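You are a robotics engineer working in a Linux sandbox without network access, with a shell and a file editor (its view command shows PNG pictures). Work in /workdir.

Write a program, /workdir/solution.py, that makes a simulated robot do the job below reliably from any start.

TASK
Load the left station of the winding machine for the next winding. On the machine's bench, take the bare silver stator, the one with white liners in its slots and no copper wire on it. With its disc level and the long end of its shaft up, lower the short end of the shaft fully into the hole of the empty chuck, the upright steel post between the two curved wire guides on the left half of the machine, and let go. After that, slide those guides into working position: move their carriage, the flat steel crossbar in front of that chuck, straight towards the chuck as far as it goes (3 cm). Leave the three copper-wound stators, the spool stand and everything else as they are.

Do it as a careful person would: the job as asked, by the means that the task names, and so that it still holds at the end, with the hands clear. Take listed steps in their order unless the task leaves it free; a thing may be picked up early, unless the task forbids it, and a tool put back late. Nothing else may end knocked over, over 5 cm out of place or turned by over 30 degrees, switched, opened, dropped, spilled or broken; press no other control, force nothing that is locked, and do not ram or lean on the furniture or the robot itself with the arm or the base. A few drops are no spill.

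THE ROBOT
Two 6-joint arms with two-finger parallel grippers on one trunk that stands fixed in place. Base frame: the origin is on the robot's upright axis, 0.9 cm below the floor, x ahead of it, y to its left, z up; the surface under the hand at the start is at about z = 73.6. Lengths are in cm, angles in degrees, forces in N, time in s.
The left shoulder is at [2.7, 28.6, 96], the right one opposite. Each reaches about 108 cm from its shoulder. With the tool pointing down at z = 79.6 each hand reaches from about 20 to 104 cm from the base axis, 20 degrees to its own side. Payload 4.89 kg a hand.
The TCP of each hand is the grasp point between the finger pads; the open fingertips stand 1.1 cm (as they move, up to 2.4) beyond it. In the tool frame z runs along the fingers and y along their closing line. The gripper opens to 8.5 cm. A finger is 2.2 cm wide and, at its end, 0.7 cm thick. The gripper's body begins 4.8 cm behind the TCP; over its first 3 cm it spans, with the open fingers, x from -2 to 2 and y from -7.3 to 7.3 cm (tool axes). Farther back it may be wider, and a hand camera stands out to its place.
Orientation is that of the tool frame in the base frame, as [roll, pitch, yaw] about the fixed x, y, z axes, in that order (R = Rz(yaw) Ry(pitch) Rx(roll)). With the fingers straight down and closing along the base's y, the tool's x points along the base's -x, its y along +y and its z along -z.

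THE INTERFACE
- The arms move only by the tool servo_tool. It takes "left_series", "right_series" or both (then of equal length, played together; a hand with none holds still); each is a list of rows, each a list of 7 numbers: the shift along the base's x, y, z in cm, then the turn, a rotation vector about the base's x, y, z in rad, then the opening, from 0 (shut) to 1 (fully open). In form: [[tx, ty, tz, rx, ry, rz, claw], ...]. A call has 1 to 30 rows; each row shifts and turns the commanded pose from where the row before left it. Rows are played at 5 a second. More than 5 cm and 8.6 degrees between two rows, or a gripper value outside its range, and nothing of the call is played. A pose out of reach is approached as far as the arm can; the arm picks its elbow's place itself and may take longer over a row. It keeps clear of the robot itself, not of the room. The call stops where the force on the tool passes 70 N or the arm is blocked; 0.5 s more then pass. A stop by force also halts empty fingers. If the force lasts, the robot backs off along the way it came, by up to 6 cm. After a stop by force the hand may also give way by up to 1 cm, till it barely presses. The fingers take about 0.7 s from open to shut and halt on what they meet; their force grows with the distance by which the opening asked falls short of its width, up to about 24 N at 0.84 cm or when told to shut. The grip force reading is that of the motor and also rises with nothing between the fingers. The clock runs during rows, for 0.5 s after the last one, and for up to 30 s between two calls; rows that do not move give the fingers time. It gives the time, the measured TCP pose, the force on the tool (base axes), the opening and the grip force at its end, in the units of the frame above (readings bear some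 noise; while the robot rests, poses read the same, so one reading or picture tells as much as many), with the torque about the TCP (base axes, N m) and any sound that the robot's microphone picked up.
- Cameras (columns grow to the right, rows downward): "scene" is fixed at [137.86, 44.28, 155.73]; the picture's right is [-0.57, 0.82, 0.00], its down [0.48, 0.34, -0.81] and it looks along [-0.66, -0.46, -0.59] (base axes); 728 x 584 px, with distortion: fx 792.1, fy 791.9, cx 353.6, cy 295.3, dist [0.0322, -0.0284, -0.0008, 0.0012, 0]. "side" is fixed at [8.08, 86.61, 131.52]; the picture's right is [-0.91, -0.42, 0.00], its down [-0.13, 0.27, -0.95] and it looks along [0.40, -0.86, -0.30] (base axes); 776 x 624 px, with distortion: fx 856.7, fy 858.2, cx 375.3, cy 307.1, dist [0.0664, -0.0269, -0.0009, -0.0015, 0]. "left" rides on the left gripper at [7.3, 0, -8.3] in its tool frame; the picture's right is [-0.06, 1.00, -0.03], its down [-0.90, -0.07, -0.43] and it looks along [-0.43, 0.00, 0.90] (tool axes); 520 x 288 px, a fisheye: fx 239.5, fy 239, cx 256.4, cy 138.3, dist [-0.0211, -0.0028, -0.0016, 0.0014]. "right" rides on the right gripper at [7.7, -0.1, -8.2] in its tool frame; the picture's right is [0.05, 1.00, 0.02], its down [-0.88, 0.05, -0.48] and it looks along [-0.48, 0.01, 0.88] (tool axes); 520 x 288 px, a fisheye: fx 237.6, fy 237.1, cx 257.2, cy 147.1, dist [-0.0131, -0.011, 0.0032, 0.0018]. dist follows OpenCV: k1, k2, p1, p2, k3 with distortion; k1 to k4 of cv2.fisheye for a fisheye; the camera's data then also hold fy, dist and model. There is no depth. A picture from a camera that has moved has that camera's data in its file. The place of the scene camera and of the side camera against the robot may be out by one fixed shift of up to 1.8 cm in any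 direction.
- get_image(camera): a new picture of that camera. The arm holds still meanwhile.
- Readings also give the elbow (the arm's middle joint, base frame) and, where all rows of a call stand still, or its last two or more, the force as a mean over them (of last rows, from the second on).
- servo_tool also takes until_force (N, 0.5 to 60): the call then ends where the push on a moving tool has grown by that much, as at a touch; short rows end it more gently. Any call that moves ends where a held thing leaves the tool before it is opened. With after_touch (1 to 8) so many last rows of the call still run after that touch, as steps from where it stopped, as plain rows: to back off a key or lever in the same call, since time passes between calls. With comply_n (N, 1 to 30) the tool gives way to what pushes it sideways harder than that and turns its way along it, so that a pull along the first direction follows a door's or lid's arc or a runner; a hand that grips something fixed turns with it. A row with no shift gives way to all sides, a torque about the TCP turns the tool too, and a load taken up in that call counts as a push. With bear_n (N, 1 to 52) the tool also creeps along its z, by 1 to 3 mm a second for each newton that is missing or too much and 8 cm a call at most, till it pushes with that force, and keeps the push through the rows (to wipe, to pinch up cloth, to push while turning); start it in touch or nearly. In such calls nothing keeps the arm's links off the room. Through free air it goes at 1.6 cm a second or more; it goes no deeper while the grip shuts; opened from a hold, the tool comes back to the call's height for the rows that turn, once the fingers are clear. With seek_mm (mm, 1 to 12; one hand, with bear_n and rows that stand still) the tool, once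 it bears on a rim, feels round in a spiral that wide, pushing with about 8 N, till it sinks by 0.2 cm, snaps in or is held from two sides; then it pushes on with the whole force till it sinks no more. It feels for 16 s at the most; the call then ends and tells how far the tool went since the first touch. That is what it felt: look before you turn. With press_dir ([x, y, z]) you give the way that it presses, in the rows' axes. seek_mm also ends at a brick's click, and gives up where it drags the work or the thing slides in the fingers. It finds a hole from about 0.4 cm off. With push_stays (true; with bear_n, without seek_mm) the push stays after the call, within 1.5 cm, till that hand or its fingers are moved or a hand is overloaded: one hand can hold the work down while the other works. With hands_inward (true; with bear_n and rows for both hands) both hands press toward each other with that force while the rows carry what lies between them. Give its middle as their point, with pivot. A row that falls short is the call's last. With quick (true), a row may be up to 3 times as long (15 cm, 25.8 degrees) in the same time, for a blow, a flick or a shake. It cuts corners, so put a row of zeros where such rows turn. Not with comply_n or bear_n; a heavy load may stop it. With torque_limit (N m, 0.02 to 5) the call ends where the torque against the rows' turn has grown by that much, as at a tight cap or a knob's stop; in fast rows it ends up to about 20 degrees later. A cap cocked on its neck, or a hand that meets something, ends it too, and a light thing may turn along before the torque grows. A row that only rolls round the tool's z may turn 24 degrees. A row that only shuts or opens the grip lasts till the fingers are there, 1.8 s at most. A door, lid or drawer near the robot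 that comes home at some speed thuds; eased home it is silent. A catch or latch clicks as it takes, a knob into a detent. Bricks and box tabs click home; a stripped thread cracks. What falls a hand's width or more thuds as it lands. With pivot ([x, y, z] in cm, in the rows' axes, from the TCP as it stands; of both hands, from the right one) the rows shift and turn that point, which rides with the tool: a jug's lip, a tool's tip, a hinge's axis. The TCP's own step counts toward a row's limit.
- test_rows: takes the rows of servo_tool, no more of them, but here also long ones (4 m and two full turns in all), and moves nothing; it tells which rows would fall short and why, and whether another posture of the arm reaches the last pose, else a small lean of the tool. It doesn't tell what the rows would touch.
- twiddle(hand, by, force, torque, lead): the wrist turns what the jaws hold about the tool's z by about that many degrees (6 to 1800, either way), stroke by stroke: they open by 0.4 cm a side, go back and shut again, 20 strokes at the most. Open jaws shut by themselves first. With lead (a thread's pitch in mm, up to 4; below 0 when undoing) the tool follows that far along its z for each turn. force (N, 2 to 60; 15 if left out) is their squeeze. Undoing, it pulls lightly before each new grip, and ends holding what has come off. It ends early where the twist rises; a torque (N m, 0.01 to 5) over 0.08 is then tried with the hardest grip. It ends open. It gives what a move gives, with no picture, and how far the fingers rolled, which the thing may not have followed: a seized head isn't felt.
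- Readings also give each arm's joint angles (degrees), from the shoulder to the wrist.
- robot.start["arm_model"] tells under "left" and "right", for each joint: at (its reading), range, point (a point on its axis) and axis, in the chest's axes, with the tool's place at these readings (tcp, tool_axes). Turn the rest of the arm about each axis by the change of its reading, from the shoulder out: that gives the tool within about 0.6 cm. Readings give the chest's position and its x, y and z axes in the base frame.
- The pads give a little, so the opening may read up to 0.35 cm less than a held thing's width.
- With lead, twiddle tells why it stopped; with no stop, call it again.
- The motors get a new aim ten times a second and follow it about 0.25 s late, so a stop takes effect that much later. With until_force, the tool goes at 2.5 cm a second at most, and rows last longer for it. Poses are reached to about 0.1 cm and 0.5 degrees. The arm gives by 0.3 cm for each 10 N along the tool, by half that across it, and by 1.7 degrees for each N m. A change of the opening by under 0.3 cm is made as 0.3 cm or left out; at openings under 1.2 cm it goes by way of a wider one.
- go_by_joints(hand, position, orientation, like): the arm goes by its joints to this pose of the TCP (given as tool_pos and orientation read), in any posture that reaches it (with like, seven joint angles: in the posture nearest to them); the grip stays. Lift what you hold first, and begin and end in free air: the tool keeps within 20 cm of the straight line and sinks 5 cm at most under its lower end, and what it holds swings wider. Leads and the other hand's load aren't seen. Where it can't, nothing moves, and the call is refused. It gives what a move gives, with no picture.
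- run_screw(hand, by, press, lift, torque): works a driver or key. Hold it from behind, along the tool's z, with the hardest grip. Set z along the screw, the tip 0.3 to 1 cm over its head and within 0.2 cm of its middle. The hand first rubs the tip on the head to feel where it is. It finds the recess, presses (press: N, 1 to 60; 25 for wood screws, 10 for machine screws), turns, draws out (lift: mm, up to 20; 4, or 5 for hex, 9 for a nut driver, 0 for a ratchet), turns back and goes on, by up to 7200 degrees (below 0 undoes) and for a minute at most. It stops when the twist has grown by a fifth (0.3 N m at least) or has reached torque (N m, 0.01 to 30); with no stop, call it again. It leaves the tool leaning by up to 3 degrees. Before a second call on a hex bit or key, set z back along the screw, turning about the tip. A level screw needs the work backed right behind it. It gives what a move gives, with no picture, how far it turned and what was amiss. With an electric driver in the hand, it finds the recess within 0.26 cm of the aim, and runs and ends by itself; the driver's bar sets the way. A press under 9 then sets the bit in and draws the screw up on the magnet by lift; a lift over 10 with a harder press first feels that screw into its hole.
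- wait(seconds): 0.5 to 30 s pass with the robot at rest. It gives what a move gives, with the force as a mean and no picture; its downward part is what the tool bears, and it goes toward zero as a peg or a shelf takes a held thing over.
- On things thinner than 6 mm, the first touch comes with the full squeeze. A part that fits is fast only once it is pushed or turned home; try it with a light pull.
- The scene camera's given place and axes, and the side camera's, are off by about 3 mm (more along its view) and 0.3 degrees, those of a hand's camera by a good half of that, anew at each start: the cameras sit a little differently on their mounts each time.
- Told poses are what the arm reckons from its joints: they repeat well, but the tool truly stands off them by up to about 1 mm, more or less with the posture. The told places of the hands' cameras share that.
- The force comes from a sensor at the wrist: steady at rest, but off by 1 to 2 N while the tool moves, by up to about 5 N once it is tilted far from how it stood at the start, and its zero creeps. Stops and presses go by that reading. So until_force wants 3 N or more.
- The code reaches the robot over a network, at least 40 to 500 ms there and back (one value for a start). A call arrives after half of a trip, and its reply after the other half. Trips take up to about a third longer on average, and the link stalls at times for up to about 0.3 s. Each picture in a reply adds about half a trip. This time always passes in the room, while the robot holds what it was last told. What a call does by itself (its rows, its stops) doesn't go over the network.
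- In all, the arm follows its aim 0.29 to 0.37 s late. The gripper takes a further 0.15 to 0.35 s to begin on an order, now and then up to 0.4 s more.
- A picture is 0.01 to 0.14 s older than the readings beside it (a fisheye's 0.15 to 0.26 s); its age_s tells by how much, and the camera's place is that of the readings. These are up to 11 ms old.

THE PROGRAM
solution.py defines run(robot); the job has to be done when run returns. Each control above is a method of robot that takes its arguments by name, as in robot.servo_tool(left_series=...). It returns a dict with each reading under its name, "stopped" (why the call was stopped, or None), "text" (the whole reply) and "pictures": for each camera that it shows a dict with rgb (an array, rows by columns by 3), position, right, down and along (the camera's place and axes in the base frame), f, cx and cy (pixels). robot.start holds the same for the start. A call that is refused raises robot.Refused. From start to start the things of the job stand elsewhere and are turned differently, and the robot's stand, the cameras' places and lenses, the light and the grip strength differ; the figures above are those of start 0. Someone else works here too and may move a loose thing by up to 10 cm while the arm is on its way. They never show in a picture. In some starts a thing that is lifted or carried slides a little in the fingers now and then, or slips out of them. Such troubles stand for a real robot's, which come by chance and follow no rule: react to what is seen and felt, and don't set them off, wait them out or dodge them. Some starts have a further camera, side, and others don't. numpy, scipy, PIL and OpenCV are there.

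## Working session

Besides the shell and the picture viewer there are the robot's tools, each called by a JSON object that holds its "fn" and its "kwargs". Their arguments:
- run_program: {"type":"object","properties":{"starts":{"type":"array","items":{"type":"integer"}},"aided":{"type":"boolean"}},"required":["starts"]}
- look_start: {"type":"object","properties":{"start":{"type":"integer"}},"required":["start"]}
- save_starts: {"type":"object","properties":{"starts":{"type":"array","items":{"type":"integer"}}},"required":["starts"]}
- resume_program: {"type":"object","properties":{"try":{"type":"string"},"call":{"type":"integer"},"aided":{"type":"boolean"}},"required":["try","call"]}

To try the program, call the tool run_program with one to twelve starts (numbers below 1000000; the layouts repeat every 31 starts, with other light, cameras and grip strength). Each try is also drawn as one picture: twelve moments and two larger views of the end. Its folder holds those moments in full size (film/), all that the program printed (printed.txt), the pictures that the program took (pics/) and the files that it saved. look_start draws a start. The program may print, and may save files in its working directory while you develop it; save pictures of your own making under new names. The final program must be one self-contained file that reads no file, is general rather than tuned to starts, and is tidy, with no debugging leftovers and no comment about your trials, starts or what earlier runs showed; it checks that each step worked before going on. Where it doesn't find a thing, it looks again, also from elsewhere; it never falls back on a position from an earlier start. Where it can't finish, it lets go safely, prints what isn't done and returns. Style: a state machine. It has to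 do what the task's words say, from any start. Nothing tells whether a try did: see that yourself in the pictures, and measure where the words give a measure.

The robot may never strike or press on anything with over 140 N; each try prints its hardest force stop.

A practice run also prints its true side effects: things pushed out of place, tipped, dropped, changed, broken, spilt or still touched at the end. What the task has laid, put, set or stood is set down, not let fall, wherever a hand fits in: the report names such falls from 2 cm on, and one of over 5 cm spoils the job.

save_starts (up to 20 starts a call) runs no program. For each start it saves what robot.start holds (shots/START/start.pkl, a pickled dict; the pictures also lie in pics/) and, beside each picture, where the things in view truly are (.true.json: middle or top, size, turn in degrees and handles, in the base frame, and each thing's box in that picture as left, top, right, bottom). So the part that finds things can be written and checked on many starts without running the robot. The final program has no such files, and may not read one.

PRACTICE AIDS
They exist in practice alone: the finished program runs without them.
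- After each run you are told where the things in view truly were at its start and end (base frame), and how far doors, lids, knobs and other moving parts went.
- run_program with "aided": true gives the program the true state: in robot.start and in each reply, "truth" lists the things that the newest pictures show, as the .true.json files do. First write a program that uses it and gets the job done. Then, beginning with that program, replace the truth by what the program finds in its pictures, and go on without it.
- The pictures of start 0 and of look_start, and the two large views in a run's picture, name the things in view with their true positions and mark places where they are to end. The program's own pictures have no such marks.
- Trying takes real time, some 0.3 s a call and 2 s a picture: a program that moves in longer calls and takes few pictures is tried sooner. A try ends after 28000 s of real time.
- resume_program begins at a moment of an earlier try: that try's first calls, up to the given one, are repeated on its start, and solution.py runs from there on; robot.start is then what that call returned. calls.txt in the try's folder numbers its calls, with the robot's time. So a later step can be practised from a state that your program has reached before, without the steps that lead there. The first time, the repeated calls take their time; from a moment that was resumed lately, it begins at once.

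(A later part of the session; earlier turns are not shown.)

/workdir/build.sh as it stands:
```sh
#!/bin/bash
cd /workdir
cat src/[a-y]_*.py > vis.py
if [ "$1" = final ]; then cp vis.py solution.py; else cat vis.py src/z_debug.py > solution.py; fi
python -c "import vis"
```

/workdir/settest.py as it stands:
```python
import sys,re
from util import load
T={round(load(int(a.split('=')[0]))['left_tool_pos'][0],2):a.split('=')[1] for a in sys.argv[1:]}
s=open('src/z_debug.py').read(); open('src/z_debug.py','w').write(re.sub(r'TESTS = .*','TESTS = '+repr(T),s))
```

```bash
cd /workdir && python settest.py && ./build.sh && wc -l src/*.py solution.py && cat src/e_job.py
```

```text
  129 src/a_geometry.py
  288 src/b_vision.py
   97 src/c_reach.py
   72 src/d_arm.py
  434 src/e_job.py
   56 src/z_debug.py
 1076 solution.py
 2152 total
# ---------------------------------------------------------------- the job

SURVEY_POSES = [Pose(place, tool_axes(yaw, 10)) for place, yaw in (
    ((64, 22, 116), -25), ((68, 4, 116), -5), ((71, 15, 115), -20), ((71, -6, 115), -5),
    ((66, 10, 120), -10), ((62, 28, 116), -15))]

GRIP_HEIGHT = SHAFT_TOP - 2.5
GRIP_TILTS = range(35, 61, 5)   # fingers against the shaft; a flatter hand reaches farther
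MAX_SLIDE = 1.3                 # along the shaft, before the grip is renewed
LIFT = 2.5
FINGER_LENGTH = 2.4             # of the shut fingers, beyond the TCP
MAX_PUSH = 58.0                 # N

# In the station frame.
GATE = (-20, 10, 30)            # free air between the station and the front of the bench
SEARCH_SPOTS = [(-46, -8, 4), (-46, -32, 4), (-46, 10, 4), (-54, -20, 4), (-44, -48, 4),
                (-46, -68, 4), (-46, -88, 4), (-34, 4, 4), (-20, 10, 4)]
FREE_SPOT = (-43, -4, LIFT)     # over the bench, in front of all that lies on it
AISLE = np.array([(-33, 5.5, 5), (-22, 9, 6.5), (-15, 9, 11.5), (-5, 2, 11.5),
                  (0, 0, CHUCK_HEIGHT + 2)])    # the shaft foot's way, left of the spool stand
BAR_VIEWPOINTS = [((-12, 5, 25), -25), ((-14, 2, 27), -10), ((-13, 8, 22), -40)]
PUSH_Y = 3.4                    # on the crossbar, between its middle screws and its left arm
PUSH_AXES = turn_onto(-UP, unit(np.array([0.21, -0.36, -1]))) @ tool_axes(-90, 0)


def backed_off(grip, shaft):
    """The pose from which the open fingers come onto the shaft, with the disc in full view."""
    return grip.shifted(7 * shaft - 5 * np.cross(grip.R[:, 1], shaft))


def in_aisle(foot):
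    return foot[0] > AISLE[0, 0] - 1 and foot[1] > -8


def carrying_way(foot, to_chuck):
    """The way of the shaft's foot to the chuck or else to the free spot, in the station frame."""
    x, y, z = foot
    if in_aisle(foot):
        way = [(x, y, max(z, np.interp(x, AISLE[:, 0], AISLE[:, 2])))]
        if to_chuck:
            return way + [point for point in AISLE if point[0] > x]
        return way + [point for point in AISLE[::-1] if point[0] < x] + [FREE_SPOT]
    way = [(min(x, FREE_SPOT[0]), y, LIFT), FREE_SPOT]
    if to_chuck:
        return (way if y < FREE_SPOT[1] else []) + list(AISLE)
    return way


class Job:
    """A state machine: each state is a method that returns the next one."""

    MAX_VISITS = 14
    MAX_SETBACKS = 5

    def __init__(self, robot):
        self.robot = robot
        self.arm, self.idle_arm = Arm(robot, "left"), Arm(robot, "right")
        self.station = self.bore = self.last_seen = None
        self.grip_tilt = self.loading_yaw = self.bar_travel = None
        self.held_from = None   # the tool's pose when the held stator was last seen
        self.way_out = []       # tool poses that lead the empty hand back into free air
        self.loaded = self.guides_home = False

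    @property
    def stator(self):
        if self.held_from:
            return self.last_seen.carried(self.held_from, self.arm.pose)
        return self.last_seen

    @property
    def planner(self):
        return Planner(self.arm.sign, self.station)

    def run(self):
        state, visits, setbacks = self.make_room, Counter(), []
        while state:
            visits[state] += 1
            try:
                if visits[state] > self.MAX_VISITS:
                    raise Setback(f"the step {state.__name__} came up too often")
                state = state()
            except (Setback, self.robot.Refused) as setback:
                setbacks.append(str(setback))
                state = self.recover if len(setbacks) <= self.MAX_SETBACKS else self.give_up
        if not self.loaded:
            print("Not done: the bare stator is not seated in the left chuck.")
        if not self.guides_home:
            print("Not done: the wire guides are not confirmed in working position.")
        print("Done." if self.loaded and self.guides_home else f"Reason: {setbacks[-1]}.")

    # ---- states: finding things

    def make_room(self):
        self.idle_arm.travel(30, 68, 45)
        self.arm.travel(55, 25, 0)
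        return self.locate_station if self.bore is None else self.locate_stator

    def change_hands(self):
        self.arm, self.idle_arm = self.idle_arm, self.arm
        self.idle_arm.travel(50, 15, 0)
        return self.make_room

    def locate_station(self):
        views = []
        for pose in SURVEY_POSES:
            views.append(self.look_from(pose))
            if len(views) > 1 and (station := find_station(views[-2:])):
                self.station = station
                return self.locate_bore
        raise Setback("the empty chuck was not found")

    def locate_bore(self):
        """Sights the bore with the hand much as it will be when loading, so camera errors cancel."""
        station = self.station
        yaw = self.loading_yaw = station.yaw - 30
        place = station.at((0, 0, CHUCK_HEIGHT + GRIP_HEIGHT - SHAFT_FOOT + 1))
        self.grip_tilt = min(GRIP_TILTS, key=lambda tilt: max(
            self.planner.stretch(Pose(place, tool_axes(yaw, tilt))), ARM_LENGTH - 2))
        hover = Pose(place, tool_axes(yaw, min(self.grip_tilt, 45)))
        back = 2 + (self.grip_tilt - GRIP_TILTS[0]) / 8
        self.arm.move(self.gate())
        self.way_out = [self.gate()]
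        views = []
        for aside, up in ((3.5, 0), (0, 0), (-3.5, 0), (-2, 2.5), (2, 2.5)):
            views.append(self.look_from(hover.shifted(yawed(yaw) @ (-back, aside, up))))
            pose, seen = fit(views, station, [BORE_MARK], SHIFT, (1.2, 0.6, 0.4))
            if len(seen) >= 3 and distance(pose.p, station.p) < 1.5:
                self.bore = pose.at(BORE_MARK.point)
                self.withdraw()
                return self.locate_stator
        raise Setback("the chuck's hole was not seen from close by")

    def locate_stator(self):
        spots = list(self.station.at(SEARCH_SPOTS))
        for spot in [self.stator.p] + spots if self.stator else spots:
            for pose in self.viewpoints(spot, 28, [0]):
                if stator := find_stator(self.look_from(pose), self.station):
                    self.last_seen = stator
                    return self.measure_stator
        if self.arm.side == "left":
            return self.change_hands
        raise Setback("the bare stator was not found")

    def measure_stator(self):
        """Three views give the stator's size, and they only agree if it is at rest."""
        views = [self.look_from(pose) for pose in self.viewpoints(self.stator.p, 19, [5, -5, 0])]
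        if not views:
            return self.change_hands
        guess = track_stator(views[-1], self.stator)
        stator = guess and fit_stator(views, guess, SHIFT + TILT + SPIN + SCALE)
        if not stator:
            return self.locate_stator
        self.last_seen = stator
        return self.check_seat if self.off_seat() < 1.2 else self.reach_for_shaft

    # ---- states: loading the stator

    def reach_for_shaft(self):
        if not (route := self.plan_grip()):
            return self.change_hands
        _, above, ready, _, upright = route
        self.arm.move(above)
        self.way_out = [above]
        self.arm.move(ready, pace=1.5)
        if self.stator_stayed():
            self.way_out = [ready, above]
            self.arm.move(self.grip_pose(upright.R), pace=1, until_force=6)
            if self.stator_stayed():
                self.arm.move(self.grip_pose(upright.R), pace=1, until_force=6)
                return self.grip_shaft
        self.withdraw()
        return self.locate_stator

    def grip_shaft(self):
        self.arm.set_claw(0.5, 0.3, 0.25, 0.2, 0.15, 0.1, 0.0)
        self.held_from = self.arm.pose
        self.check_hold()
        return self.lift_stator

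    def lift_stator(self):
        """Stands a leaning stator up on its foot first, so that it hangs straight."""
        foot = foot_of(self.stator)
        yaw = self.arm.pose.turned(turn_onto(self.stator.axis, UP), foot).yaw
        edge_drop = SHAFT_RADIUS * self.stator.k * np.linalg.norm(self.stator.axis[:2])
        self.carry_to(foot - edge_drop * UP, yaw, pace=1)
        self.carry_to(foot + LIFT * UP, yaw, pace=0.7)
        loading = self.holding_pose(self.bore + UP, self.loading_yaw)
        if self.arm.side == "left" and self.planner.room(loading) > 0:
            return self.carry_stator
        return self.bring_to_free_spot

    def carry_stator(self):
        for foot in self.way(to_chuck=True):
            slid = self.stator.local(self.arm.pose.p)[2] - GRIP_HEIGHT
            if slid > MAX_SLIDE and not in_aisle(self.station.local(foot_of(self.stator))):
                return self.set_down
            self.carry_to(foot, self.free_yaw(foot))
        return self.insert_shaft

    def insert_shaft(self):
        full_depth = BORE_DEPTH * self.station.k
        for press in (12, 20, 30):
            self.line_up(self.bore + 0.7 * UP)
            self.arm.feel(-(full_depth + 1.7) * UP, force=5)
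            if (depth := self.depth_in_bore()) < full_depth - 0.4:
                self.arm.step(Arm.STILL * 2, bear_n=press, seek_mm=5, press_dir=[0, 0, -1])
                depth = self.depth_in_bore()
            if depth > full_depth - 0.4:
                self.arm.feel(-UP, force=10)
                return self.release_stator
            self.carry_to(foot_of(self.stator) + (depth + 1) * UP, self.loading_yaw, pace=0.5)
        raise Setback("the shaft did not go into the chuck")

    def release_stator(self):
        self.way_out = [backed_off(self.arm.pose, UP)]
        self.let_go()
        self.withdraw()
        return self.check_seat

    def check_seat(self):
        clear = backed_off(self.grip_pose(tool_axes(self.loading_yaw, self.grip_tilt)), UP)
        self.way_out = [self.gate()]
        for offset in ((0, 0, 0), (-3, 3, 0), (-3, -2, 0)):
            view = self.look_from(clear.shifted(yawed(self.loading_yaw) @ offset), pace=1.5)
            if stator := track_stator(view, self.stator):
                self.last_seen = stator
                self.loaded = self.off_seat() < 0.4 and angle_between(stator.axis, UP) < 4
                return self.place_fingertips if self.loaded else self.reach_for_shaft
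        raise Setback("the stator was not seen in the chuck")

    # ---- states: sliding the guides

    def place_fingertips(self):
        """Brings the shut fingers down before the crossbar, finding the bench's height by touch."""
        station = self.station
        self.bar_travel = self.see_carriage()
        axes = station.R @ PUSH_AXES
        edge = station.at((BAR_X - BAR_HALF_WIDTH + self.bar_travel, PUSH_Y, 0))
        low = Pose(edge - 1.7 * station.R[:, 0] + 2 * UP - FINGER_LENGTH * axes[:, 2], axes)
        high = low.shifted(16 * station.k * UP)
        self.arm.set_claw(0.0)
        self.arm.move(high)
        self.way_out = [high, self.gate()]
        self.arm.move(low, pace=1.5, until_force=8)
        self.way_out.insert(0, low)
        if not self.arm.feel(-3 * UP, force=4):
            raise Setback("the bench was not felt before the crossbar")
        self.arm.move(self.arm.pose.shifted(0.45 * UP), pace=0.5)
        return self.push_carriage

    def push_carriage(self):
        """Pushes in short steps till the carriage stays put under a force that still grows."""
        forward = self.station.R[:, 0]
        idle = self.arm.force
        self.arm.feel(2.5 * forward, force=4)
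        touch = self.arm.pose.p
        remaining = (STROKE - self.bar_travel) * self.station.k
        sliding, at_stop = 0.0, False
        for _ in range(int((remaining + 3) / 0.2)):
            before = self.arm.pose.p
            ran = self.arm.step([np.r_[0.1 * forward, 0, 0, 0]] * 2)
            push = (idle - self.arm.force) @ forward
            if (self.arm.pose.p - before) @ forward > 0.1:
                sliding = max(sliding, push)
            near_end = sliding and (self.arm.pose.p - touch) @ forward > remaining - 0.6
            if at_stop := not ran or push > MAX_PUSH or (near_end and push > sliding + 9):
                break
        self.withdraw()
        self.arm.set_claw(1.0)
        if not at_stop or self.see_carriage() < STROKE - 0.3:
            raise Setback("the carriage did not reach its stop")
        self.guides_home = True
        return self.finish

    def finish(self):
        self.arm.move(self.gate())

    # ---- states: new grips and setbacks

    def bring_to_free_spot(self):
        """Takes the stator to where the left hand can grip it afresh."""
        for foot in self.way(to_chuck=False):
            self.move_held(self.holding_pose(foot, self.free_yaw(foot)), pace=2)
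        return self.set_down

    def set_down(self):
        """Lowers the stator till something bears it, and lets go."""
        for _ in range(5):
            if self.holds_shaft() and self.arm.feel(-5 * UP, force=8):
                ready = backed_off(self.arm.pose, UP)
                self.way_out = [ready, ready.shifted(6 * UP)]
                break
        self.let_go()
        return self.recover

    def recover(self):
        """Frees the hand and takes the job up again at the first step that is not done."""
        if self.holds_shaft():
            return self.bring_to_free_spot
        self.let_go()
        self.withdraw()
        self.arm.set_claw(1.0)
        if self.arm.side == "right":
            return self.change_hands
        if self.bore is None:
            return self.make_room
        return self.place_fingertips if self.loaded else self.locate_stator

    def give_up(self):
        steps = [self.bring_to_free_spot] if self.holds_shaft() else []
        for step in steps + [self.set_down, self.withdraw]:
            try:
                step()
            except (Setback, self.robot.Refused) as setback:
                print(f"While letting go: {setback}.")

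    # ---- looking

    def look_from(self, pose, pace=3.0):
        self.arm.move(pose, pace)
        return self.arm.look()

    def viewpoints(self, spot, height, sideways):
        """Tool poses side by side from which the camera looks down on a spot."""

        def route(axes):
            poses = [Pose(spot - axes @ (-height / 4, -y, height), axes) for y in sideways]
            return [self.arm.pose] + poses

        return self.planner.best(route(tool_axes(yaw, tilt))
                                 for yaw in yaws_round(self.station.yaw - 10 * self.arm.sign)
                                 for tilt in (-10, 5, 20, 35))[1:]

    def see_carriage(self):
        for place, yaw in BAR_VIEWPOINTS:
            view = self.look_from(Pose(self.station.at(place), tool_axes(self.station.yaw + yaw, 20)))
            if (travel := carriage_travel(view, self.station)) is not None:
                return travel
        raise Setback("the carriage was not seen")

    def off_seat(self):
        return distance(foot_of(self.stator), self.bore - BORE_DEPTH * self.station.k * UP)

    def stator_stayed(self):
        """Looks again. Tells whether the stator is still about where it was."""
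        before = self.stator
        self.last_seen = track_stator(self.arm.look(), before) or before
        return (self.stator is not before and distance(self.stator.p, before.p) < 1
                and angle_between(self.stator.axis, before.axis) < 5)

    # ---- coming and going

    def gate(self):
        return Pose(self.station.at(GATE), tool_axes(self.station.yaw - 30, 30))

    def withdraw(self):
        while self.way_out:
            self.arm.move(self.way_out.pop(0), pace=2)

    def grip_pose(self, axes):
        """The grip on the shaft that has these tool axes once the stator is upright."""
        return Pose(self.stator.at((0, 0, GRIP_HEIGHT)), turn_onto(UP, self.stator.axis) @ axes)

    def plan_grip(self):
        def route(yaw, tilt):
            grip = self.grip_pose(tool_axes(yaw, tilt))
            ready = backed_off(grip, self.stator.axis)
            upright = grip.turned(turn_onto(self.stator.axis, UP), foot_of(self.stator))
            return [self.arm.pose, ready.shifted(6 * UP), ready, grip, upright]

        yaws = yaws_round(self.planner.bearing(self.stator.p))
        for least in (1.5, 0.0):
            for tilt in (self.grip_tilt, 35, 48, 20):
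                if best := self.planner.best((route(yaw, tilt) for yaw in yaws), least):
                    return best
        return None

    # ---- holding the stator

    def holds_shaft(self):
        return self.held_from and abs(self.arm.width - 2 * SHAFT_RADIUS * self.stator.k) < 0.5

    def check_hold(self):
        """Measures how the stator sits in the fingers."""
        stator = self.holds_shaft() and track_stator(self.arm.look(), self.stator)
        if not stator:
            raise Setback("the stator is not in the fingers as it should be")
        self.last_seen, self.held_from = stator, self.arm.pose

    def holding_pose(self, foot, yaw):
        """The tool pose that has the held stator upright, with its foot at that place."""
        now = foot_of(self.stator)
        upright = self.arm.pose.turned(turn_onto(self.stator.axis, UP), now).shifted(foot - now)
        return upright.turned(yawed(yaw - upright.yaw), foot)

    def way(self, to_chuck):
        return self.station.at(carrying_way(self.station.local(foot_of(self.stator)), to_chuck))

    def free_yaw(self, foot):
        """A yaw of the hand, near that for loading, with which the stator can be carried there."""
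        routes = ([self.arm.pose, self.holding_pose(foot, yaw)]
                  for yaw in yaws_round(self.arm.sign * self.loading_yaw))
        if not (route := self.planner.best(routes, least=-1)):
            raise Setback("the arm has no free way with the stator")
        return route[-1].yaw

    def move_held(self, goal, pace):
        try:
            self.arm.move(goal, pace, pivot=foot_of(self.stator))
        finally:
            self.way_out = [self.arm.pose.shifted(8 * UP - 4 * self.arm.pose.axis)]

    def carry_to(self, foot, yaw, pace=2.0):
        self.move_held(self.holding_pose(foot, yaw), pace)
        self.check_hold()

    def line_up(self, foot):
        for _ in range(4):
            self.carry_to(foot, self.loading_yaw, pace=0.5)
            if distance(foot_of(self.stator), foot) < 0.06 and angle_between(self.stator.axis, UP) < 0.5:
                break

    def depth_in_bore(self):
        self.check_hold()
        return self.bore[2] - foot_of(self.stator)[2]

    def let_go(self):
        if self.held_from:
            self.last_seen, self.held_from = self.stator, None
            self.arm.set_claw(0.2, 0.3, 0.6, 1.0)


def run(robot):
    Job(robot).run()
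```

```bash
cd /workdir && ls runs | tail -20 && cat runs/009_start13/printed.txt | head -80; ls runs/009_start13 runs/009_start13/film
```

```text
005_start4
005_start5
005_start9
006_start0
006_start7
007_start1
007_start16
007_start2
007_start3
007_start6
007_start8
008_start13
008_start15
008_start17
008_start19
008_start3
008_start9
009_start13
009_start5
009_start6
Done.
runs/009_start13:
calls.txt
film
film.png
log.txt
pics
printed.txt
solution.py

runs/009_start13/film:
00_0s.png
01_20s.png
02_40s.png
03_56s.png
04_72s.png
05_89s.png
06_102s.png
07_127s.png
08_156s.png
09_191s.png
10_231s.png
11_267s.png
```

```bash
cd /workdir && cat src/a_geometry.py src/b_vision.py
```

```text
"""Loads the bare stator into the left chuck and slides the wire guides home.

The left hand does the work and finds everything with its own camera. Lengths are in cm.
The shapes of the stator and the machine are nominal: their place, turn and scale are measured.
"""
from collections import Counter, namedtuple

import cv2
import numpy as np
from scipy.optimize import least_squares
from scipy.spatial.transform import Rotation

UP = np.array([0.0, 0.0, 1.0])

# Stator frame: origin in the middle of the disc's upper face, z along the long shaft end.
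DISC_RADIUS = 6.03
DISC_THICKNESS = 1.65
SHAFT_RADIUS = 0.7
SHAFT_TOP = 7.85
SHAFT_FOOT = -4.37
OUTER_SLOT_RING = 5.335
LINED_SLOT_RING = 4.2
HOLE_RING = 2.05
SLOTS = 16
RESTING_LEAN = 26.0             # degrees, lying on the short shaft end and the rim

# Station frame: origin on the bench under the chuck, x along the carriage's way, z up.
CHUCK_HEIGHT = 7.12
BORE_RADIUS = 0.76
BORE_DEPTH = 2.68
BAR_X = -10.8                   # middle of the crossbar, drawn back
BAR_HALF_WIDTH = 1.2
BAR_TOP = 1.7
STROKE = 2.87


# ---------------------------------------------------------------- geometry

def unit(vector):
    return vector / np.linalg.norm(vector)


def distance(a, b):
    return np.linalg.norm(a - b)


def turn(rotvec):
    return Rotation.from_rotvec(rotvec).as_matrix()


def yawed(degrees):
    return turn(UP * np.radians(degrees))


def angle_between(a, b):
    return np.degrees(np.arctan2(np.linalg.norm(np.cross(a, b)), a @ b))


def turn_onto(a, b):
    """The shortest rotation that takes direction a to direction b."""
    axis = np.cross(a, b)
    return turn(axis / (np.linalg.norm(axis) + 1e-12) * np.radians(angle_between(a, b)))


def ring(radius, count, z=0.0, phase=0.0):
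    angles = (np.arange(count) + phase) * 2 * np.pi / count
    return np.c_[radius * np.cos(angles), radius * np.sin(angles), np.full(count, z)]


def grid(xs, ys, z):
    x, y = np.meshgrid(xs, ys, indexing="ij")
    return np.stack([x, y, np.full(x.shape, z)], axis=-1).astype(float)


class Pose:
    """A frame within the base frame: place p, axes R (as columns) and scale k."""

    def __init__(self, p, R, k=1.0):
        self.p, self.R, self.k = np.array(p, float), np.array(R, float), float(k)

    @property
    def axis(self):
        return self.R[:, 2]

    @property
    def yaw(self):
        return np.degrees(np.arctan2(-self.R[0, 1], self.R[1, 1]))

    def at(self, points):
        return self.p + self.k * np.asarray(points, float) @ self.R.T

    def local(self, points):
        return (np.asarray(points, float) - self.p) @ self.R / self.k

    def shifted(self, by):
        return Pose(self.p + by, self.R, self.k)

    def turned(self, rotation, pivot):
        return Pose(pivot + rotation @ (self.p - pivot), rotation @ self.R, self.k)

    def carried(self, old, new):
        """This pose after riding along with a frame that goes from old to new."""
        return self.turned(new.R @ old.R.T, old.p).shifted(new.p - old.p)

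    def turn_to(self, other):
        return Rotation.from_matrix(other.R @ self.R.T).as_rotvec()

    def gap(self, other, cm, degrees):
        """How many steps of that length and angle it takes to get to the other pose."""
        angle = np.degrees(np.linalg.norm(self.turn_to(other)))
        return max(distance(self.p, other.p) / cm, angle / degrees)


def between(start, goal, fractions, pivot):
    """Poses on the way from start to goal, on which the pivot rides along a straight line."""
    rotvec = start.turn_to(goal)
    shift = goal.p - start.turned(turn(rotvec), pivot).p
    return [start.turned(turn(f * rotvec), pivot).shifted(f * shift) for f in fractions]


def tool_axes(yaw, tilt):
    """Fingers that close level and point down, swung up by tilt in the direction yaw."""
    return yawed(yaw) @ turn([0, -np.radians(tilt), 0]) @ np.diag([-1.0, 1.0, -1.0])


def foot_of(stator):
    return stator.at((0, 0, SHAFT_FOOT))


# ---------------------------------------------------------------- fitting shapes to pictures

class View:
    """A picture of the hand's fisheye camera."""

    def __init__(self, picture):
        self.rgb = np.asarray(picture["rgb"], np.float32)
        self.grey = self.rgb.mean(axis=2)
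        self.position = np.array(picture["position"], float)
        self.axes = np.array([picture["right"], picture["down"], picture["along"]], float)
        self.focal = np.array([picture["f"], picture.get("fy", picture["f"])])
        self.centre = np.array([picture["cx"], picture["cy"]]) - 0.5
        self.lens = np.r_[np.asarray(picture.get("dist", [0.0]), float)[::-1], 1.0]

    def project(self, points):
        q = (points - self.position) @ self.axes.T
        radius = np.hypot(q[..., 0], q[..., 1]) + 1e-9
        angle = np.minimum(np.arctan2(radius, q[..., 2]), 1.4)
        bent = angle * np.polyval(self.lens, angle * angle)
        return q[..., :2] * (bent / radius)[..., None] * self.focal + self.centre

    def shows(self, points):
        pixels = self.project(points)
        return ((pixels >= 0) & (pixels <= np.array(self.grey.shape[::-1]) - 1)).all(axis=-1)

    def sample(self, points, colour=False):
        """The picture's values at a two-dimensional array of points."""
        pixels = self.project(points).astype(np.float32)
        return cv2.remap(self.rgb if colour else self.grey, pixels, None, cv2.INTER_LINEAR,
                         borderMode=cv2.BORDER_REPLICATE)


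Mark = namedtuple("Mark", "point template")
Sighting = namedtuple("Sighting", "view mark pixel")
CELL = 0.05


def cells(count):
    return (np.arange(count) - (count - 1) / 2) * CELL


def make_mark(point, size, is_dark):
    """A level patch round a point of a part, with the dark shape that lies in it."""
    patch = grid(cells(round(size[0] / CELL)), cells(round(size[1] / CELL)), 0)
    bright = 1 - is_dark(patch[..., 0], patch[..., 1]).astype(np.float32)
    return Mark(np.array(point, float), cv2.GaussianBlur(bright, (0, 0), 1.5))


def round_mark(point, size, radius):
    return make_mark(point, (size, size), lambda x, y: np.hypot(x, y) < radius)


def sight(view, pose, mark, reach):
    """Looks for a mark within reach of where the pose puts it."""
    if not view.shows(pose.at(mark.point + ring(0.45 * CELL * min(mark.template.shape), 8))).all():
        return None
    margin = round(reach / CELL)
    rows, columns = mark.template.shape
    patch = mark.point + grid(cells(rows + 2 * margin), cells(columns + 2 * margin), 0)
    values = view.sample(pose.at(patch))
    match = cv2.matchTemplate(values - values.mean(), mark.template, cv2.TM_CCOEFF_NORMED)
    contrast = cv2.matchTemplate(values, mark.template, cv2.TM_CCOEFF)
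    match[contrast < 0.1 * values.mean() * mark.template.var() * mark.template.size] = 0
    i, j = np.unravel_index(match.argmax(), match.shape)
    if match[i, j] < 0.6 or not (0 < i < 2 * margin and 0 < j < 2 * margin):
        return None
    fine = [(c - a) / (2 * (2 * b - a - c) + 1e-9)
            for a, b, c in (match[i - 1:i + 2, j], match[i, j - 1:j + 2])]
    offset = CELL * np.array([i - margin + fine[0], j - margin + fine[1], 0])
    return Sighting(view, mark, view.project(pose.at(mark.point + offset)))


def misfit(pose, sightings):
    return np.array([s.view.project(pose.at(s.mark.point)) - s.pixel for s in sightings])


SHIFT, TILT, SPIN, SCALE = [0, 1, 2], [3, 4], [5], [6]


def fit(views, pose, marks, free, reaches):
    """Fits the free parts of a pose to the marks. Gives it and the sightings that agree."""

    def changed(values):
        change = np.zeros(7)
        change[free] = values
        return Pose(pose.at(change[:3]), pose.R @ turn(0.1 * change[3:6]),
                    pose.k * (1 + 0.1 * change[6]))

    for reach in reaches:
        seen = [s for v in views for m in marks if (s := sight(v, pose, m, reach))]
        if 2 * len(seen) <= len(free):
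            return pose, []
        pose = changed(least_squares(
            lambda values: np.r_[misfit(changed(values), seen).ravel(), 0.02 * values],
            np.zeros(len(free)), loss="soft_l1", f_scale=0.3, max_nfev=40).x)
    errors = np.linalg.norm(misfit(pose, seen), axis=1)
    return pose, [s for s, error in zip(seen, errors) if error < 1.2]


def best_apart(scored, spacing, count):
    """The best of (score, pose) pairs, no two of them closer than spacing."""
    kept = []
    for _, pose in sorted(scored, key=lambda pair: -pair[0]):
        if len(kept) < count and all(np.linalg.norm(pose.p - o.p) > spacing for o in kept):
            kept.append(pose)
    return kept


# ---------------------------------------------------------------- seeing the stator

def outer_slot_mark(point):
    cos, sin = unit(point[:2])

    def is_dark(x, y):
        outward, across = cos * x + sin * y, cos * y - sin * x
        return (abs(outward) < 0.36) & (abs(across) < 0.28 + 0.15 * outward)

    return make_mark(point, (1.1, 1.1), is_dark)


SEARCH_STEP = 0.3
STATOR_MARKS = ([outer_slot_mark(p) for p in ring(OUTER_SLOT_RING, SLOTS, phase=0.5)]
                + [round_mark(p, 1.0, 0.27) for p in ring(HOLE_RING, 6)])


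def slot_wave(view, centres, axes, k):
    """How well both rings of slots show round each centre; the phase gives the disc's turn."""
    count = 4 * SLOTS
    rings = np.r_[ring(OUTER_SLOT_RING, count), ring(LINED_SLOT_RING, count)]
    values = np.log(view.sample(centres[:, None] + k * rings @ axes.T) + 30).reshape(-1, 2, count)
    ripple = values - np.roll(values, 2, axis=2)
    ripple /= np.sqrt(2 * (ripple ** 2).mean(axis=2, keepdims=True)) + 0.05
    return (ripple[:, 0] - ripple[:, 1]) @ 1j ** np.arange(count) / count


def spun_to_match(view, pose):
    """The pose turned about the shaft so that slots and holes lie where the view shows them."""
    phase = np.degrees(np.angle(slot_wave(view, pose.p[None], pose.R, pose.k)[0]))
    options = [Pose(pose.p, pose.R @ yawed((phase + 360 * i) / SLOTS), pose.k)
               for i in range(SLOTS // 2)]
    holes = np.array([option.at(ring(HOLE_RING, 6)) for option in options])
    return options[np.median(view.sample(holes), axis=1).argmin()]


def has_copper(view, pose):
    """Whether the ring of inner slots is markedly redder than the steel hub."""

    def redness(radii):
        rgb = view.sample(pose.at([ring(r, 64) for r in radii]), colour=True)
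        return (rgb[..., 0] - rgb[..., 2]) / (rgb[..., 0] + rgb[..., 2] + 30)

    return np.mean(redness((3.3, 3.7, 4.1)) > np.median(redness((1.4, 2.5))) + 0.15) > 0.25


def fit_stator(views, guess, free=SHIFT + TILT + SPIN, least_holes=0):
    """The bare stator's pose close to the guess, if every view bears it out."""
    pose, seen = fit(views, guess, STATOR_MARKS, free, (0.6, 0.4, 0.25, 0.25))
    for view in views:
        radii = np.array([np.linalg.norm(s.mark.point) for s in seen if s.view is view])
        slots, holes = np.sum(radii > LINED_SLOT_RING), np.sum(radii < LINED_SLOT_RING)
        if slots + holes / 2 < 11 or holes < least_holes or has_copper(view, pose):
            return None
    return pose


def search_stator(view, centres, normals, k):
    """The bare stator, given candidates for its face's centre and normal."""
    scored = []
    for normal in normals if len(centres) else []:
        axes = turn_onto(UP, normal)
        strength = abs(slot_wave(view, centres, axes, k))
        scored += [(strength[i], Pose(centres[i], axes, k))
                   for i in np.argsort(-strength)[:20] if strength[i] > 0.3]
    for guess in best_apart(scored, 0.5, 8):
        if pose := fit_stator([view], spun_to_match(view, guess), least_holes=3):
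            return pose
    return None


def leaning(degrees, count):
    return list(ring(np.sin(np.radians(degrees)), count, np.cos(np.radians(degrees))))


def likely_centres(view, plane):
    """The points of a level grid that have fine detail all round them, as the slots give."""
    image = np.log(view.sample(plane) + 30)
    detail = np.minimum(abs(image - cv2.GaussianBlur(image, (0, 0), 2)), 0.15)
    detail = cv2.GaussianBlur(detail, (0, 0), 3)
    steps = np.rint(ring(4.6 / SEARCH_STEP, 12)[:, :2]).astype(int)
    all_round = np.sort([np.roll(detail, tuple(step), axis=(0, 1)) for step in steps], axis=0)[1]
    return plane.reshape(-1, 3)[np.argsort(-(all_round * view.shows(plane)).ravel())[:5000]]


def find_stator(view, station):
    """Searches the view for the bare stator, standing or leaning on the bench or on low things."""
    xs, ys = np.arange(-68, 14, SEARCH_STEP), np.arange(-100, 24, SEARCH_STEP)
    normals = [UP] + leaning(RESTING_LEAN / 2, 6) + leaning(RESTING_LEAN, 16) + leaning(40, 20)
    for height in (0, 2.3, 4.6, 7):
        centres = likely_centres(view, station.at(grid(xs, ys, height - SHAFT_FOOT)))
        if pose := search_stator(view, centres, normals, station.k):
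            return pose
    return None


def track_stator(view, guess):
    """The stator's pose, if it is within a centimetre or two of the guess."""
    if pose := fit_stator([view], guess):
        return pose
    steps = np.arange(-1.8, 1.81, SEARCH_STEP)
    centres = guess.at([grid(steps, steps, z) for z in np.arange(-2.4, 1.21, 0.2)])
    normals = [guess.R @ n for n in [UP] + leaning(5, 6) + leaning(10, 12)]
    return search_stator(view, centres.reshape(-1, 3), normals, guess.k)


# ---------------------------------------------------------------- seeing the station

SLOT_END, SLOT_ARC, SLOT_HALF_WIDTH = -2.9, -12.45, 2.35   # the carriage's slot in the bench
BENCH_HEIGHT = 72.5

BORE_MARK = round_mark((0, 0, CHUCK_HEIGHT), 2.5, BORE_RADIUS)
BENCH_MARKS = [
    make_mark((SLOT_END, SLOT_HALF_WIDTH, 0), (1.6, 1.6), lambda x, y: (x < 0) & (y < 0)),
    make_mark((SLOT_END, -SLOT_HALF_WIDTH, 0), (1.6, 1.6), lambda x, y: (x < 0) & (y > 0)),
    make_mark((SLOT_ARC - 1.8, 0, 0), (2.6, 5.4),
              lambda x, y: np.hypot(x - 1.8, y) < SLOT_HALF_WIDTH),
]
CARRIAGE_MARKS = [
    make_mark((BAR_X, 0, BAR_TOP), (2.2, 5.0), lambda x, y: np.hypot(x, abs(y) - 1.1) < 0.97),
    round_mark((BAR_X - 0.25, 9.0, 4.1), 2.6, 1.0),
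    round_mark((BAR_X - 0.25, -9.0, 4.1), 2.6, 1.0),
]


def station_sketch():
    """Points of the station and how bright they look: dark slot and bore in bright steel."""
    parts = [
        (0.0, grid([-3.8, -5.0, -6.2], [-1.4, 0, 1.4], 0)),
        (0.0, [(-13.9, 0, 0), (-13, 1.2, 0), (-13, -1.2, 0)]),
        (0.4, [(BAR_X, 1.1, BAR_TOP), (BAR_X, -1.1, BAR_TOP), (BAR_X, 9, 4.1)]),
        (0.4, [(0, 0, CHUCK_HEIGHT)] * 3),
        (0.8, grid([-4.2, -5.6, -7], [-3.3, 3.3], 0)),
        (0.7, [(-14.2, 3, 0), (-15.6, 1.8, 0), (-16, 5, 0), (-16, 15, 0)]),
        (0.8, grid([BAR_X], [-3, 3, 4.5], BAR_TOP)),
        (0.9, grid([-8, -3], [5.5, 16], 0)),
        (1.0, ring(1.45, 6, CHUCK_HEIGHT)),
    ]
    points = [np.reshape(part, (-1, 3)) for _, part in parts]
    return np.vstack(points), np.repeat([level for level, _ in parts], [len(p) for p in points])


def fit_station(views, guess):
    """The station's pose close to the guess, if its open bore and its slot show twice."""
    free = SHIFT + SPIN + SCALE
    pose, seen = fit(views, guess, [BORE_MARK] + BENCH_MARKS + CARRIAGE_MARKS, free, (1.2, 0.8, 0.5))
    bores = sum(s.mark is BORE_MARK for s in seen)
    return pose if bores >= 2 and len(seen) >= 3.5 * len(views) and 0.8 < pose.k < 1.3 else None


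def find_station(views):
    """Searches the room ahead of the robot for the station with the empty chuck."""
    points, levels = station_sketch()
    levels = unit(levels - levels.mean())
    scored = []
    for z in np.arange(64.0, 90.0, 1.5):
        places = grid(np.arange(70, 110, 0.7), np.arange(-30, 30, 0.7), z).reshape(-1, 3)
        k = z / BENCH_HEIGHT
        for yaw in range(-15, 16, 6):
            spots = places[:, None] + k * points @ yawed(yaw).T
            score = 0
            for view in views:
                values = view.sample(spots)
                values -= values.mean(axis=1, keepdims=True)
                score = score + values @ levels / (np.linalg.norm(values, axis=1) + 60)
            scored += [(score[i], Pose(places[i], yawed(yaw), k)) for i in np.argsort(-score)[:5]]
    found = [pose for guess in best_apart(scored, 2.0, 6) if (pose := fit_station(views, guess))]
    leftmost = max((pose.p[1] for pose in found), default=0)
    return next((pose for pose in found if pose.p[1] > leftmost - 10), None)


def carriage_travel(view, station):
    """How far the carriage is advanced against the slot in the bench, in the station's scale."""
    bench, slot_seen = fit([view], station, BENCH_MARKS, SHIFT[:2], (1.0, 0.5))
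    fits = [fit([view], Pose(bench.at((x, 0, 0)), bench.R, bench.k), CARRIAGE_MARKS,
                SHIFT[:2], (0.9, 0.5)) for x in np.linspace(0, STROKE, 4)]
    carriage, seen = max(fits, key=lambda result: len(result[1]))
    return bench.local(carriage.p)[0] if slot_seen and len(seen) >= 2 else None
```

```bash
cd /workdir && cat src/c_reach.py src/d_arm.py src/z_debug.py; cat t7.py; cat summ.py
```

```text
# ---------------------------------------------------------------- reach and clearance

LEFT_SHOULDER = np.array([6.0, 42.0, 96.0])     # on the first axis; the right arm is its mirror
ARM_LENGTH, WRIST_OFFSET, WRIST_LINK, HAND_LENGTH = 81.7, 13.4, 10.0, 24.2

# Balls (x, y, z, radius) round the finger links, the camera and the body, in the tool frame.
HAND_BALLS = np.array([(0, 5.4, -5.5, 2.2), (0, -5.4, -5.5, 2.2), (8, 0, -9.5, 2.2),
                       (0, 0, -10, 5), (0, 0, -16, 4.5), (0, 0, -22, 4.5), (0, 0, -26, 5)])

# Boxes (two corners) to keep out of: the robot's in the base frame, the rest in the station's.
ROBOT_BOXES = np.array([
    [(-50, -60, 0), (18, 60, 80)],          # beam
    [(-50, -60, 0), (13, 60, 200)],         # mast and shoulders
    [(-50, -90, 88), (25, -29, 200)],       # the other arm at rest
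])
MACHINE_BOXES = np.array([
    [(-60, -100, -50), (40, 20, 0)],        # bench
    [(-31, -50, 0), (40, 20, 4.3)],         # buttons, tools and carriage
    [(-29, -16, 0), (-12.7, 0.3, 9.6)],     # spool stand
    [(-27, -11.5, 0), (-14.8, -5, 19.8)],   # the stator on it
    [(-22, -5, 0), (-20, 1.2, 14.3)],       # its shaft
    [(-27, -42, 0), (-11, -16, 14.7)],      # things before the right station
    [(-11, -50, 0), (40, -14, 21)],         # right station
    [(-6, -12, 0), (40, 12, 11.7)],         # wire guides
    [(9, -50, 0), (40, 20, 80)],            # winding head
])
TOOL_ZONE = np.array([[(-34.5, -27, 0), (-27, -18.5, 13)]])     # a tool may stand somewhere in it


def clearance(boxes, points):
    """Each point's distance from the nearest box, below zero inside one."""
    outside = np.maximum(boxes[:, 0] - points[:, None], points[:, None] - boxes[:, 1])
    return (np.linalg.norm(np.maximum(outside, 0), axis=2)
            + np.minimum(outside.max(axis=2), 0)).min(axis=1)


def yaws_round(yaw):
    return yaw + np.array(sorted(range(-180, 180, 10), key=abs))


class Planner:
    """Judges tool poses of one arm (sign: 1 for the left, -1 for the right) at the station."""

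    def __init__(self, sign, station):
        self.sign, self.station = sign, station
        self.mirror = np.array([1, sign, 1])
        self.shoulder = LEFT_SHOULDER * self.mirror

    def bearing(self, point):
        x, y, _ = point - self.shoulder
        return np.degrees(np.arctan2(y, x))

    def posture(self, tool):
        """The axes of the arm's plane, the wrist link's direction and the wrist's two housings."""
        wrist = tool.at((0, 0, -HAND_LENGTH))
        aside = np.arcsin(min(1, WRIST_OFFSET / distance(wrist[:2], self.shoulder[:2])))
        ahead, left, _ = yawed(self.bearing(wrist) + self.sign * np.degrees(aside)).T
        link = unit(np.cross(tool.axis, left))
        housing = wrist - WRIST_LINK * link
        return ahead, left, link, housing, housing + self.sign * WRIST_OFFSET * left

    def stretch(self, tool):
        return distance(self.posture(tool)[-1], self.shoulder)

    def room(self, tool):
        """About how far the arm is from a collision or a joint's limit."""
        ahead, left, link, housing, forearm_end = self.posture(tool)
        centres = np.vstack([tool.at(HAND_BALLS[:, :3]), housing - 2 * link,
                             (housing + forearm_end) / 2, forearm_end])
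        radii = np.r_[HAND_BALLS[:, 3], 5.5, 5, 6]
        to_machine, to_tools = (
            min(self.station.k * clearance(boxes, self.station.local(centres)) - radii)
            for boxes in (MACHINE_BOXES, TOOL_ZONE))
        stretch = distance(forearm_end, self.shoulder)
        return min(*(clearance(ROBOT_BOXES, centres * self.mirror) - radii),
                   to_machine, max(to_tools, 1 + to_tools / 5),
                   3 * (ARM_LENGTH - stretch), stretch - 20,
                   (68 - abs(angle_between(tool.axis, left) - 90)) / 3,
                   (95 - angle_between(link, ahead)) / 3,
                   (165 - angle_between(link, -tool.R[:, 0])) / 3)

    def best(self, routes, least=0.0, ample=3.5):
        """The first route (a list of tool poses) with ample room, else the roomiest, else []."""
        best = []
        for route in routes:
            room = min(map(self.room, route[1:]))
            for start, goal in zip(route, route[1:]):
                if room > least:
                    fractions = np.linspace(0, 1, int(start.gap(goal, 4, 10)) + 2)[1:]
                    room = min(room, *map(self.room, between(start, goal, fractions, start.p)))
            if room >= ample:
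                return route
            if room > least:
                best, least = route, room + 0.1
        return best


# ---------------------------------------------------------------- moving an arm

class Setback(Exception):
    """A step did not work."""


class Arm:
    MAX_ROWS = 30
    TRAVEL_HEIGHT = 119
    STILL = [np.zeros(6)] * 2

    def __init__(self, robot, side):
        self.robot, self.side, self.reading, self.claw = robot, side, robot.start, 1.0
        self.sign = 1 if side == "left" else -1

    @property
    def pose(self):
        axes = Rotation.from_euler("xyz", self.reading[f"{self.side}_orientation"], degrees=True)
        return Pose(self.reading[f"{self.side}_tool_pos"], axes.as_matrix())

    @property
    def force(self):
        return np.array(self.reading[f"{self.side}_wrist_force"], float)

    @property
    def width(self):
        return self.reading[f"{self.side}_gripper_width"]

    def look(self):
        return View(self.robot.get_image(camera=self.side)["pictures"][self.side])

    def play(self, rows, **options):
        """Plays the rows. Tells whether they ran to their end."""
        for i in range(0, len(rows), self.MAX_ROWS):
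            series = {f"{self.side}_series": np.array(rows[i:i + self.MAX_ROWS], float).tolist()}
            self.reading = self.robot.servo_tool(**series, **options)
            if self.reading["stopped"]:
                return False
        return True

    def step(self, steps, **options):
        return self.play([np.r_[step, self.claw] for step in steps], **options)

    def set_claw(self, *openings):
        self.claw = openings[-1]
        self.play([np.r_[np.zeros(6), claw] for claw in openings + (self.claw,) * 2])

    def move(self, goal, pace=3.0, pivot=None, **options):
        """Eases the tool to the goal, by at most about pace cm a row, and checks its arrival."""
        for _ in range(3):
            start = self.pose
            count = int(np.pi / 2 * start.gap(goal, pace, min(2 * pace, 7))) + 1
            fractions = (1 - np.cos(np.linspace(0, np.pi, count + 1))) / 2
            way = between(start, goal, fractions, start.p if pivot is None else pivot)
            steps = [np.r_[b.p - a.p, a.turn_to(b)] for a, b in zip(way, way[1:])]
            if not self.step(steps + self.STILL, **options):
                raise Setback(f"the arm was stopped ({self.reading['stopped']})")
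            if self.pose.gap(goal, 0.6, 2.5) < 1:
                return
        raise Setback("the arm did not get to its goal")

    def feel(self, shift, force):
        """Shifts the tool slowly. Tells whether it met something on the way."""
        count = int(np.linalg.norm(shift) / 0.2) + 1
        return not self.step([np.r_[shift / count, 0, 0, 0]] * count + self.STILL, until_force=force)

    def travel(self, x, y, yaw):
        """Goes by way of the free air overhead; y and yaw count toward the arm's own side."""
        self.move(Pose(np.r_[self.pose.p[:2], self.TRAVEL_HEIGHT], self.pose.R))
        self.move(Pose((x, self.sign * y, self.TRAVEL_HEIGHT), tool_axes(self.sign * yaw, 0)), pace=4)




# ======== DEBUG
import functools, time, traceback
np.set_printoptions(precision=2, suppress=True, linewidth=200)
_run = run
TESTS = {}
def run(robot):
    log = open('log.txt', 'w'); T = {}; N = [0, 0]
    def L(*a): log.write(' '.join(map(str, a)) + '\n'); log.flush()
    def upd(r):
        t = r.get('truth')
        if t: T.update({x['name']: x for x in (t if isinstance(t, list) else t['things'])})
    upd(robot.start)
    test = TESTS.get(round(robot.start['left_tool_pos'][0], 2), ''); L('TEST', test); S = {'state': None, 'leg': 0}
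    class R:
        start = robot.start; Refused = robot.Refused
        def __getattr__(s, n):
            def f(**kw):
                drop = False
                if n == 'servo_tool' and S['state'] == 'carry_stator' and test.startswith('drop'):
                    S['leg'] += 1; drop = S['leg'] == int(test[4:])
                    if drop: kw['left_series'] = kw['left_series'][:len(kw['left_series']) // 2] + [[0] * 6 + [c] for c in (.3, .3, .3, .3, 0, 0, 0)]
                r = getattr(robot, n)(**kw); upd(r); N[0] += 1
                if drop: r['stopped'] = 'TEST DROP'
                if n == 'get_image': N[1] += 1; L('  #%d pic %d' % tuple(N))
                else:
                    h = 'right' if 'right_series' in kw else 'left'; rows = np.array(kw.get(h + '_series', [[0] * 7]))
                    L('  #%d t%.1f' % (N[0], r['t']), len(rows), rows[:, :3].sum(0), {k: v for k, v in kw.items() if 'series' not in k} or '', '->', r[h + '_tool_pos'], 'F', r[h + '_wrist_force'], 'w', r[h + '_gripper_width'], (r['stopped'] or '')[:130], {k: v for k, v in r.items() if k not in robot.start and 'mean' not in k and 'allow' not in k} or '')
                return r
            return f
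    def wrap(name):
        g = getattr(Job, name)
        @functools.wraps(g)
        def f(self, *a, **k):
            if name not in HELP: L('STATE', name); S['state'] = name
            try: out = g(self, *a, **k)
            except Exception as e: L('EXC', name, repr(e)); raise
            if name == 'locate_station': L('= station', self.station.p, '%.1f %.3f' % (self.station.yaw, self.station.k), T.get('left chuck bore', {}).get('top'))
            if name == 'locate_bore': L('= bore', self.bore, self.bore - self.station.at(BORE_MARK.point), 'tilt %.0f' % self.grip_tilt)
            if name == 'see_carriage': L('= travel %.2f' % out, T.get('left wire guide carriage', {}).get('now'))
            if name in ('locate_stator', 'measure_stator', 'stator_stayed', 'check_hold', 'check_seat') and self.stator:
                s = self.stator; b = T.get('bare lined stator'); t = self.arm.pose
                L('= %s' % name, 'foot', self.station.local(foot_of(s)), 'lean %.1f k %.3f' % (angle_between(s.axis, UP), s.k), 'inhand', t.local(s.at((0, 0, GRIP_HEIGHT))), '%.1f' % angle_between(t.axis, -s.axis), 'yaw %.0f' % t.yaw, 'tobore', foot_of(s) - self.bore, ('err %s' % (s.at((0, 0, 1.74)) - b['centre'])) if b else '')
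            return out
        setattr(Job, name, f)
    HELP = ['stator_stayed', 'check_hold', 'see_carriage']
    for n in HELP + 'make_room locate_station locate_bore locate_stator measure_stator reach_for_shaft grip_shaft lift_stator carry_stator insert_shaft release_stator check_carriage place_fingertips push_carriage finish recover give_up set_down bring_to_free_spot check_seat change_hands'.split():
        if hasattr(Job, n): wrap(n)
    if test == 'right':
        pg = Job.plan_grip
        def plan(self):
            Job.plan_grip = pg
        Job.plan_grip = plan
    try: _run(R())
    except Exception: L(traceback.format_exc()); raise
from t6 import *
ims=[];labs=[]
for d in ('007_start6','008_start17','008_start19','008_start15','008_start13','006_start0'):
    st,V=run_views('runs/'+d)
    for i,state,f,tcp in [x for x in V if x[1] in('locate_stator','measure_stator')][-4:-2]:
        v=view(f); steps=np.arange(-2.5,2.5,.25)
        c=st.at([grid(steps-20.3,steps-34.2,z) for z in (3.8,4.2,4.6)]).reshape(-1,3)
        strict=vis.fit_stator; vis.fit_stator=lambda vs,g:(fit(vs,g,STATOR_MARKS,SHIFT+TILT+SPIN,(.6,.4,.25,.25))[0])
        g=search_stator(v,c,leaning(26,32),st.k); vis.fit_stator=strict
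        b=find_stator(v,st)
        def col(g): return np.median(v.sample(g.at([ring(r,64) for r in (1.4,2.5)]),True).reshape(-1,3),0).round()
        print(d,state[:3],'rusty',g and (counts(v,g),bool(has_copper(v,g)),col(g)),'bare',col(b))
        uv=v.project(b.at(ring(7,30))).astype(np.int32); cv2.fillPoly(v.rgb,[uv],(40,40,40)); v.grey=v.rgb.mean(2)
        r=find_stator(v,st)
        if r: print('   FALSE',st.local(r.p))
        if state[0]=='l': ims.append(v.rgb.astype(np.uint8))
mosaic(ims[:4],2,520)
import sys,glob,re
AB=dict(make_room='mr',locate_station='St',locate_bore='Bo',locate_stator='loc',measure_stator='mea',reach_for_shaft='rea',grip_shaft='gr',lift_stator='li',carry_stator='ca',insert_shaft='ins',release_stator='rel',check_seat='cs',place_fingertips='pf',push_carriage='pu',finish='fin')
for d in sorted(glob.glob(f'runs/{sys.argv[1]}_*'),key=lambda d:int(d.split('start')[1])):
    L=open(d+'/log.txt').read().splitlines(); seq=[]; st=None; lean=[]; push=[]; trav=[]; rel=''; seeks=0; slide=[]; tilt=''
    for l in L:
        if l.startswith('STATE'): st=l.split()[1]; seq.append(AB.get(st,st.upper()))
        if l.startswith('EXC') and 'check_hold' not in l: seq.append('!'+l[l.index('(')+2:][:110]+'!')
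        if l.startswith('= measure'): lean.append(re.search(r'lean (\S+)',l)[1])
        if l.startswith('= travel'): trav.append(l.split()[2])
        if l.startswith('= bore'): tilt=l.split()[-1]
        if l.startswith('= check_seat'): rel=re.search(r'tobore (\[.*?\])',l)[1]
        if l.startswith('= check_hold'): slide.append(sum(float(x)**2 for x in re.search(r'inhand \[(.*?)\]',l)[1].split())**.5)
        if 'seek_mm' in l: seeks+=1
        if st=='push_carriage' and ' F [' in l: push.append(-float(re.search(r' F \[(.*?),',l)[1]))
    s=' '.join(seq).replace('mr St Bo loc mea','^').replace('rea gr li ca ins rel cs','LOAD').replace('pf pu fin','$')
    print(d[9:],s,'| tilt',tilt,'lean',*lean,'seat',rel,'seeks',seeks,'slide %.2f'%max(slide+[0]),'push',push[11:12],max(push+[0]),'travel',*trav)
```

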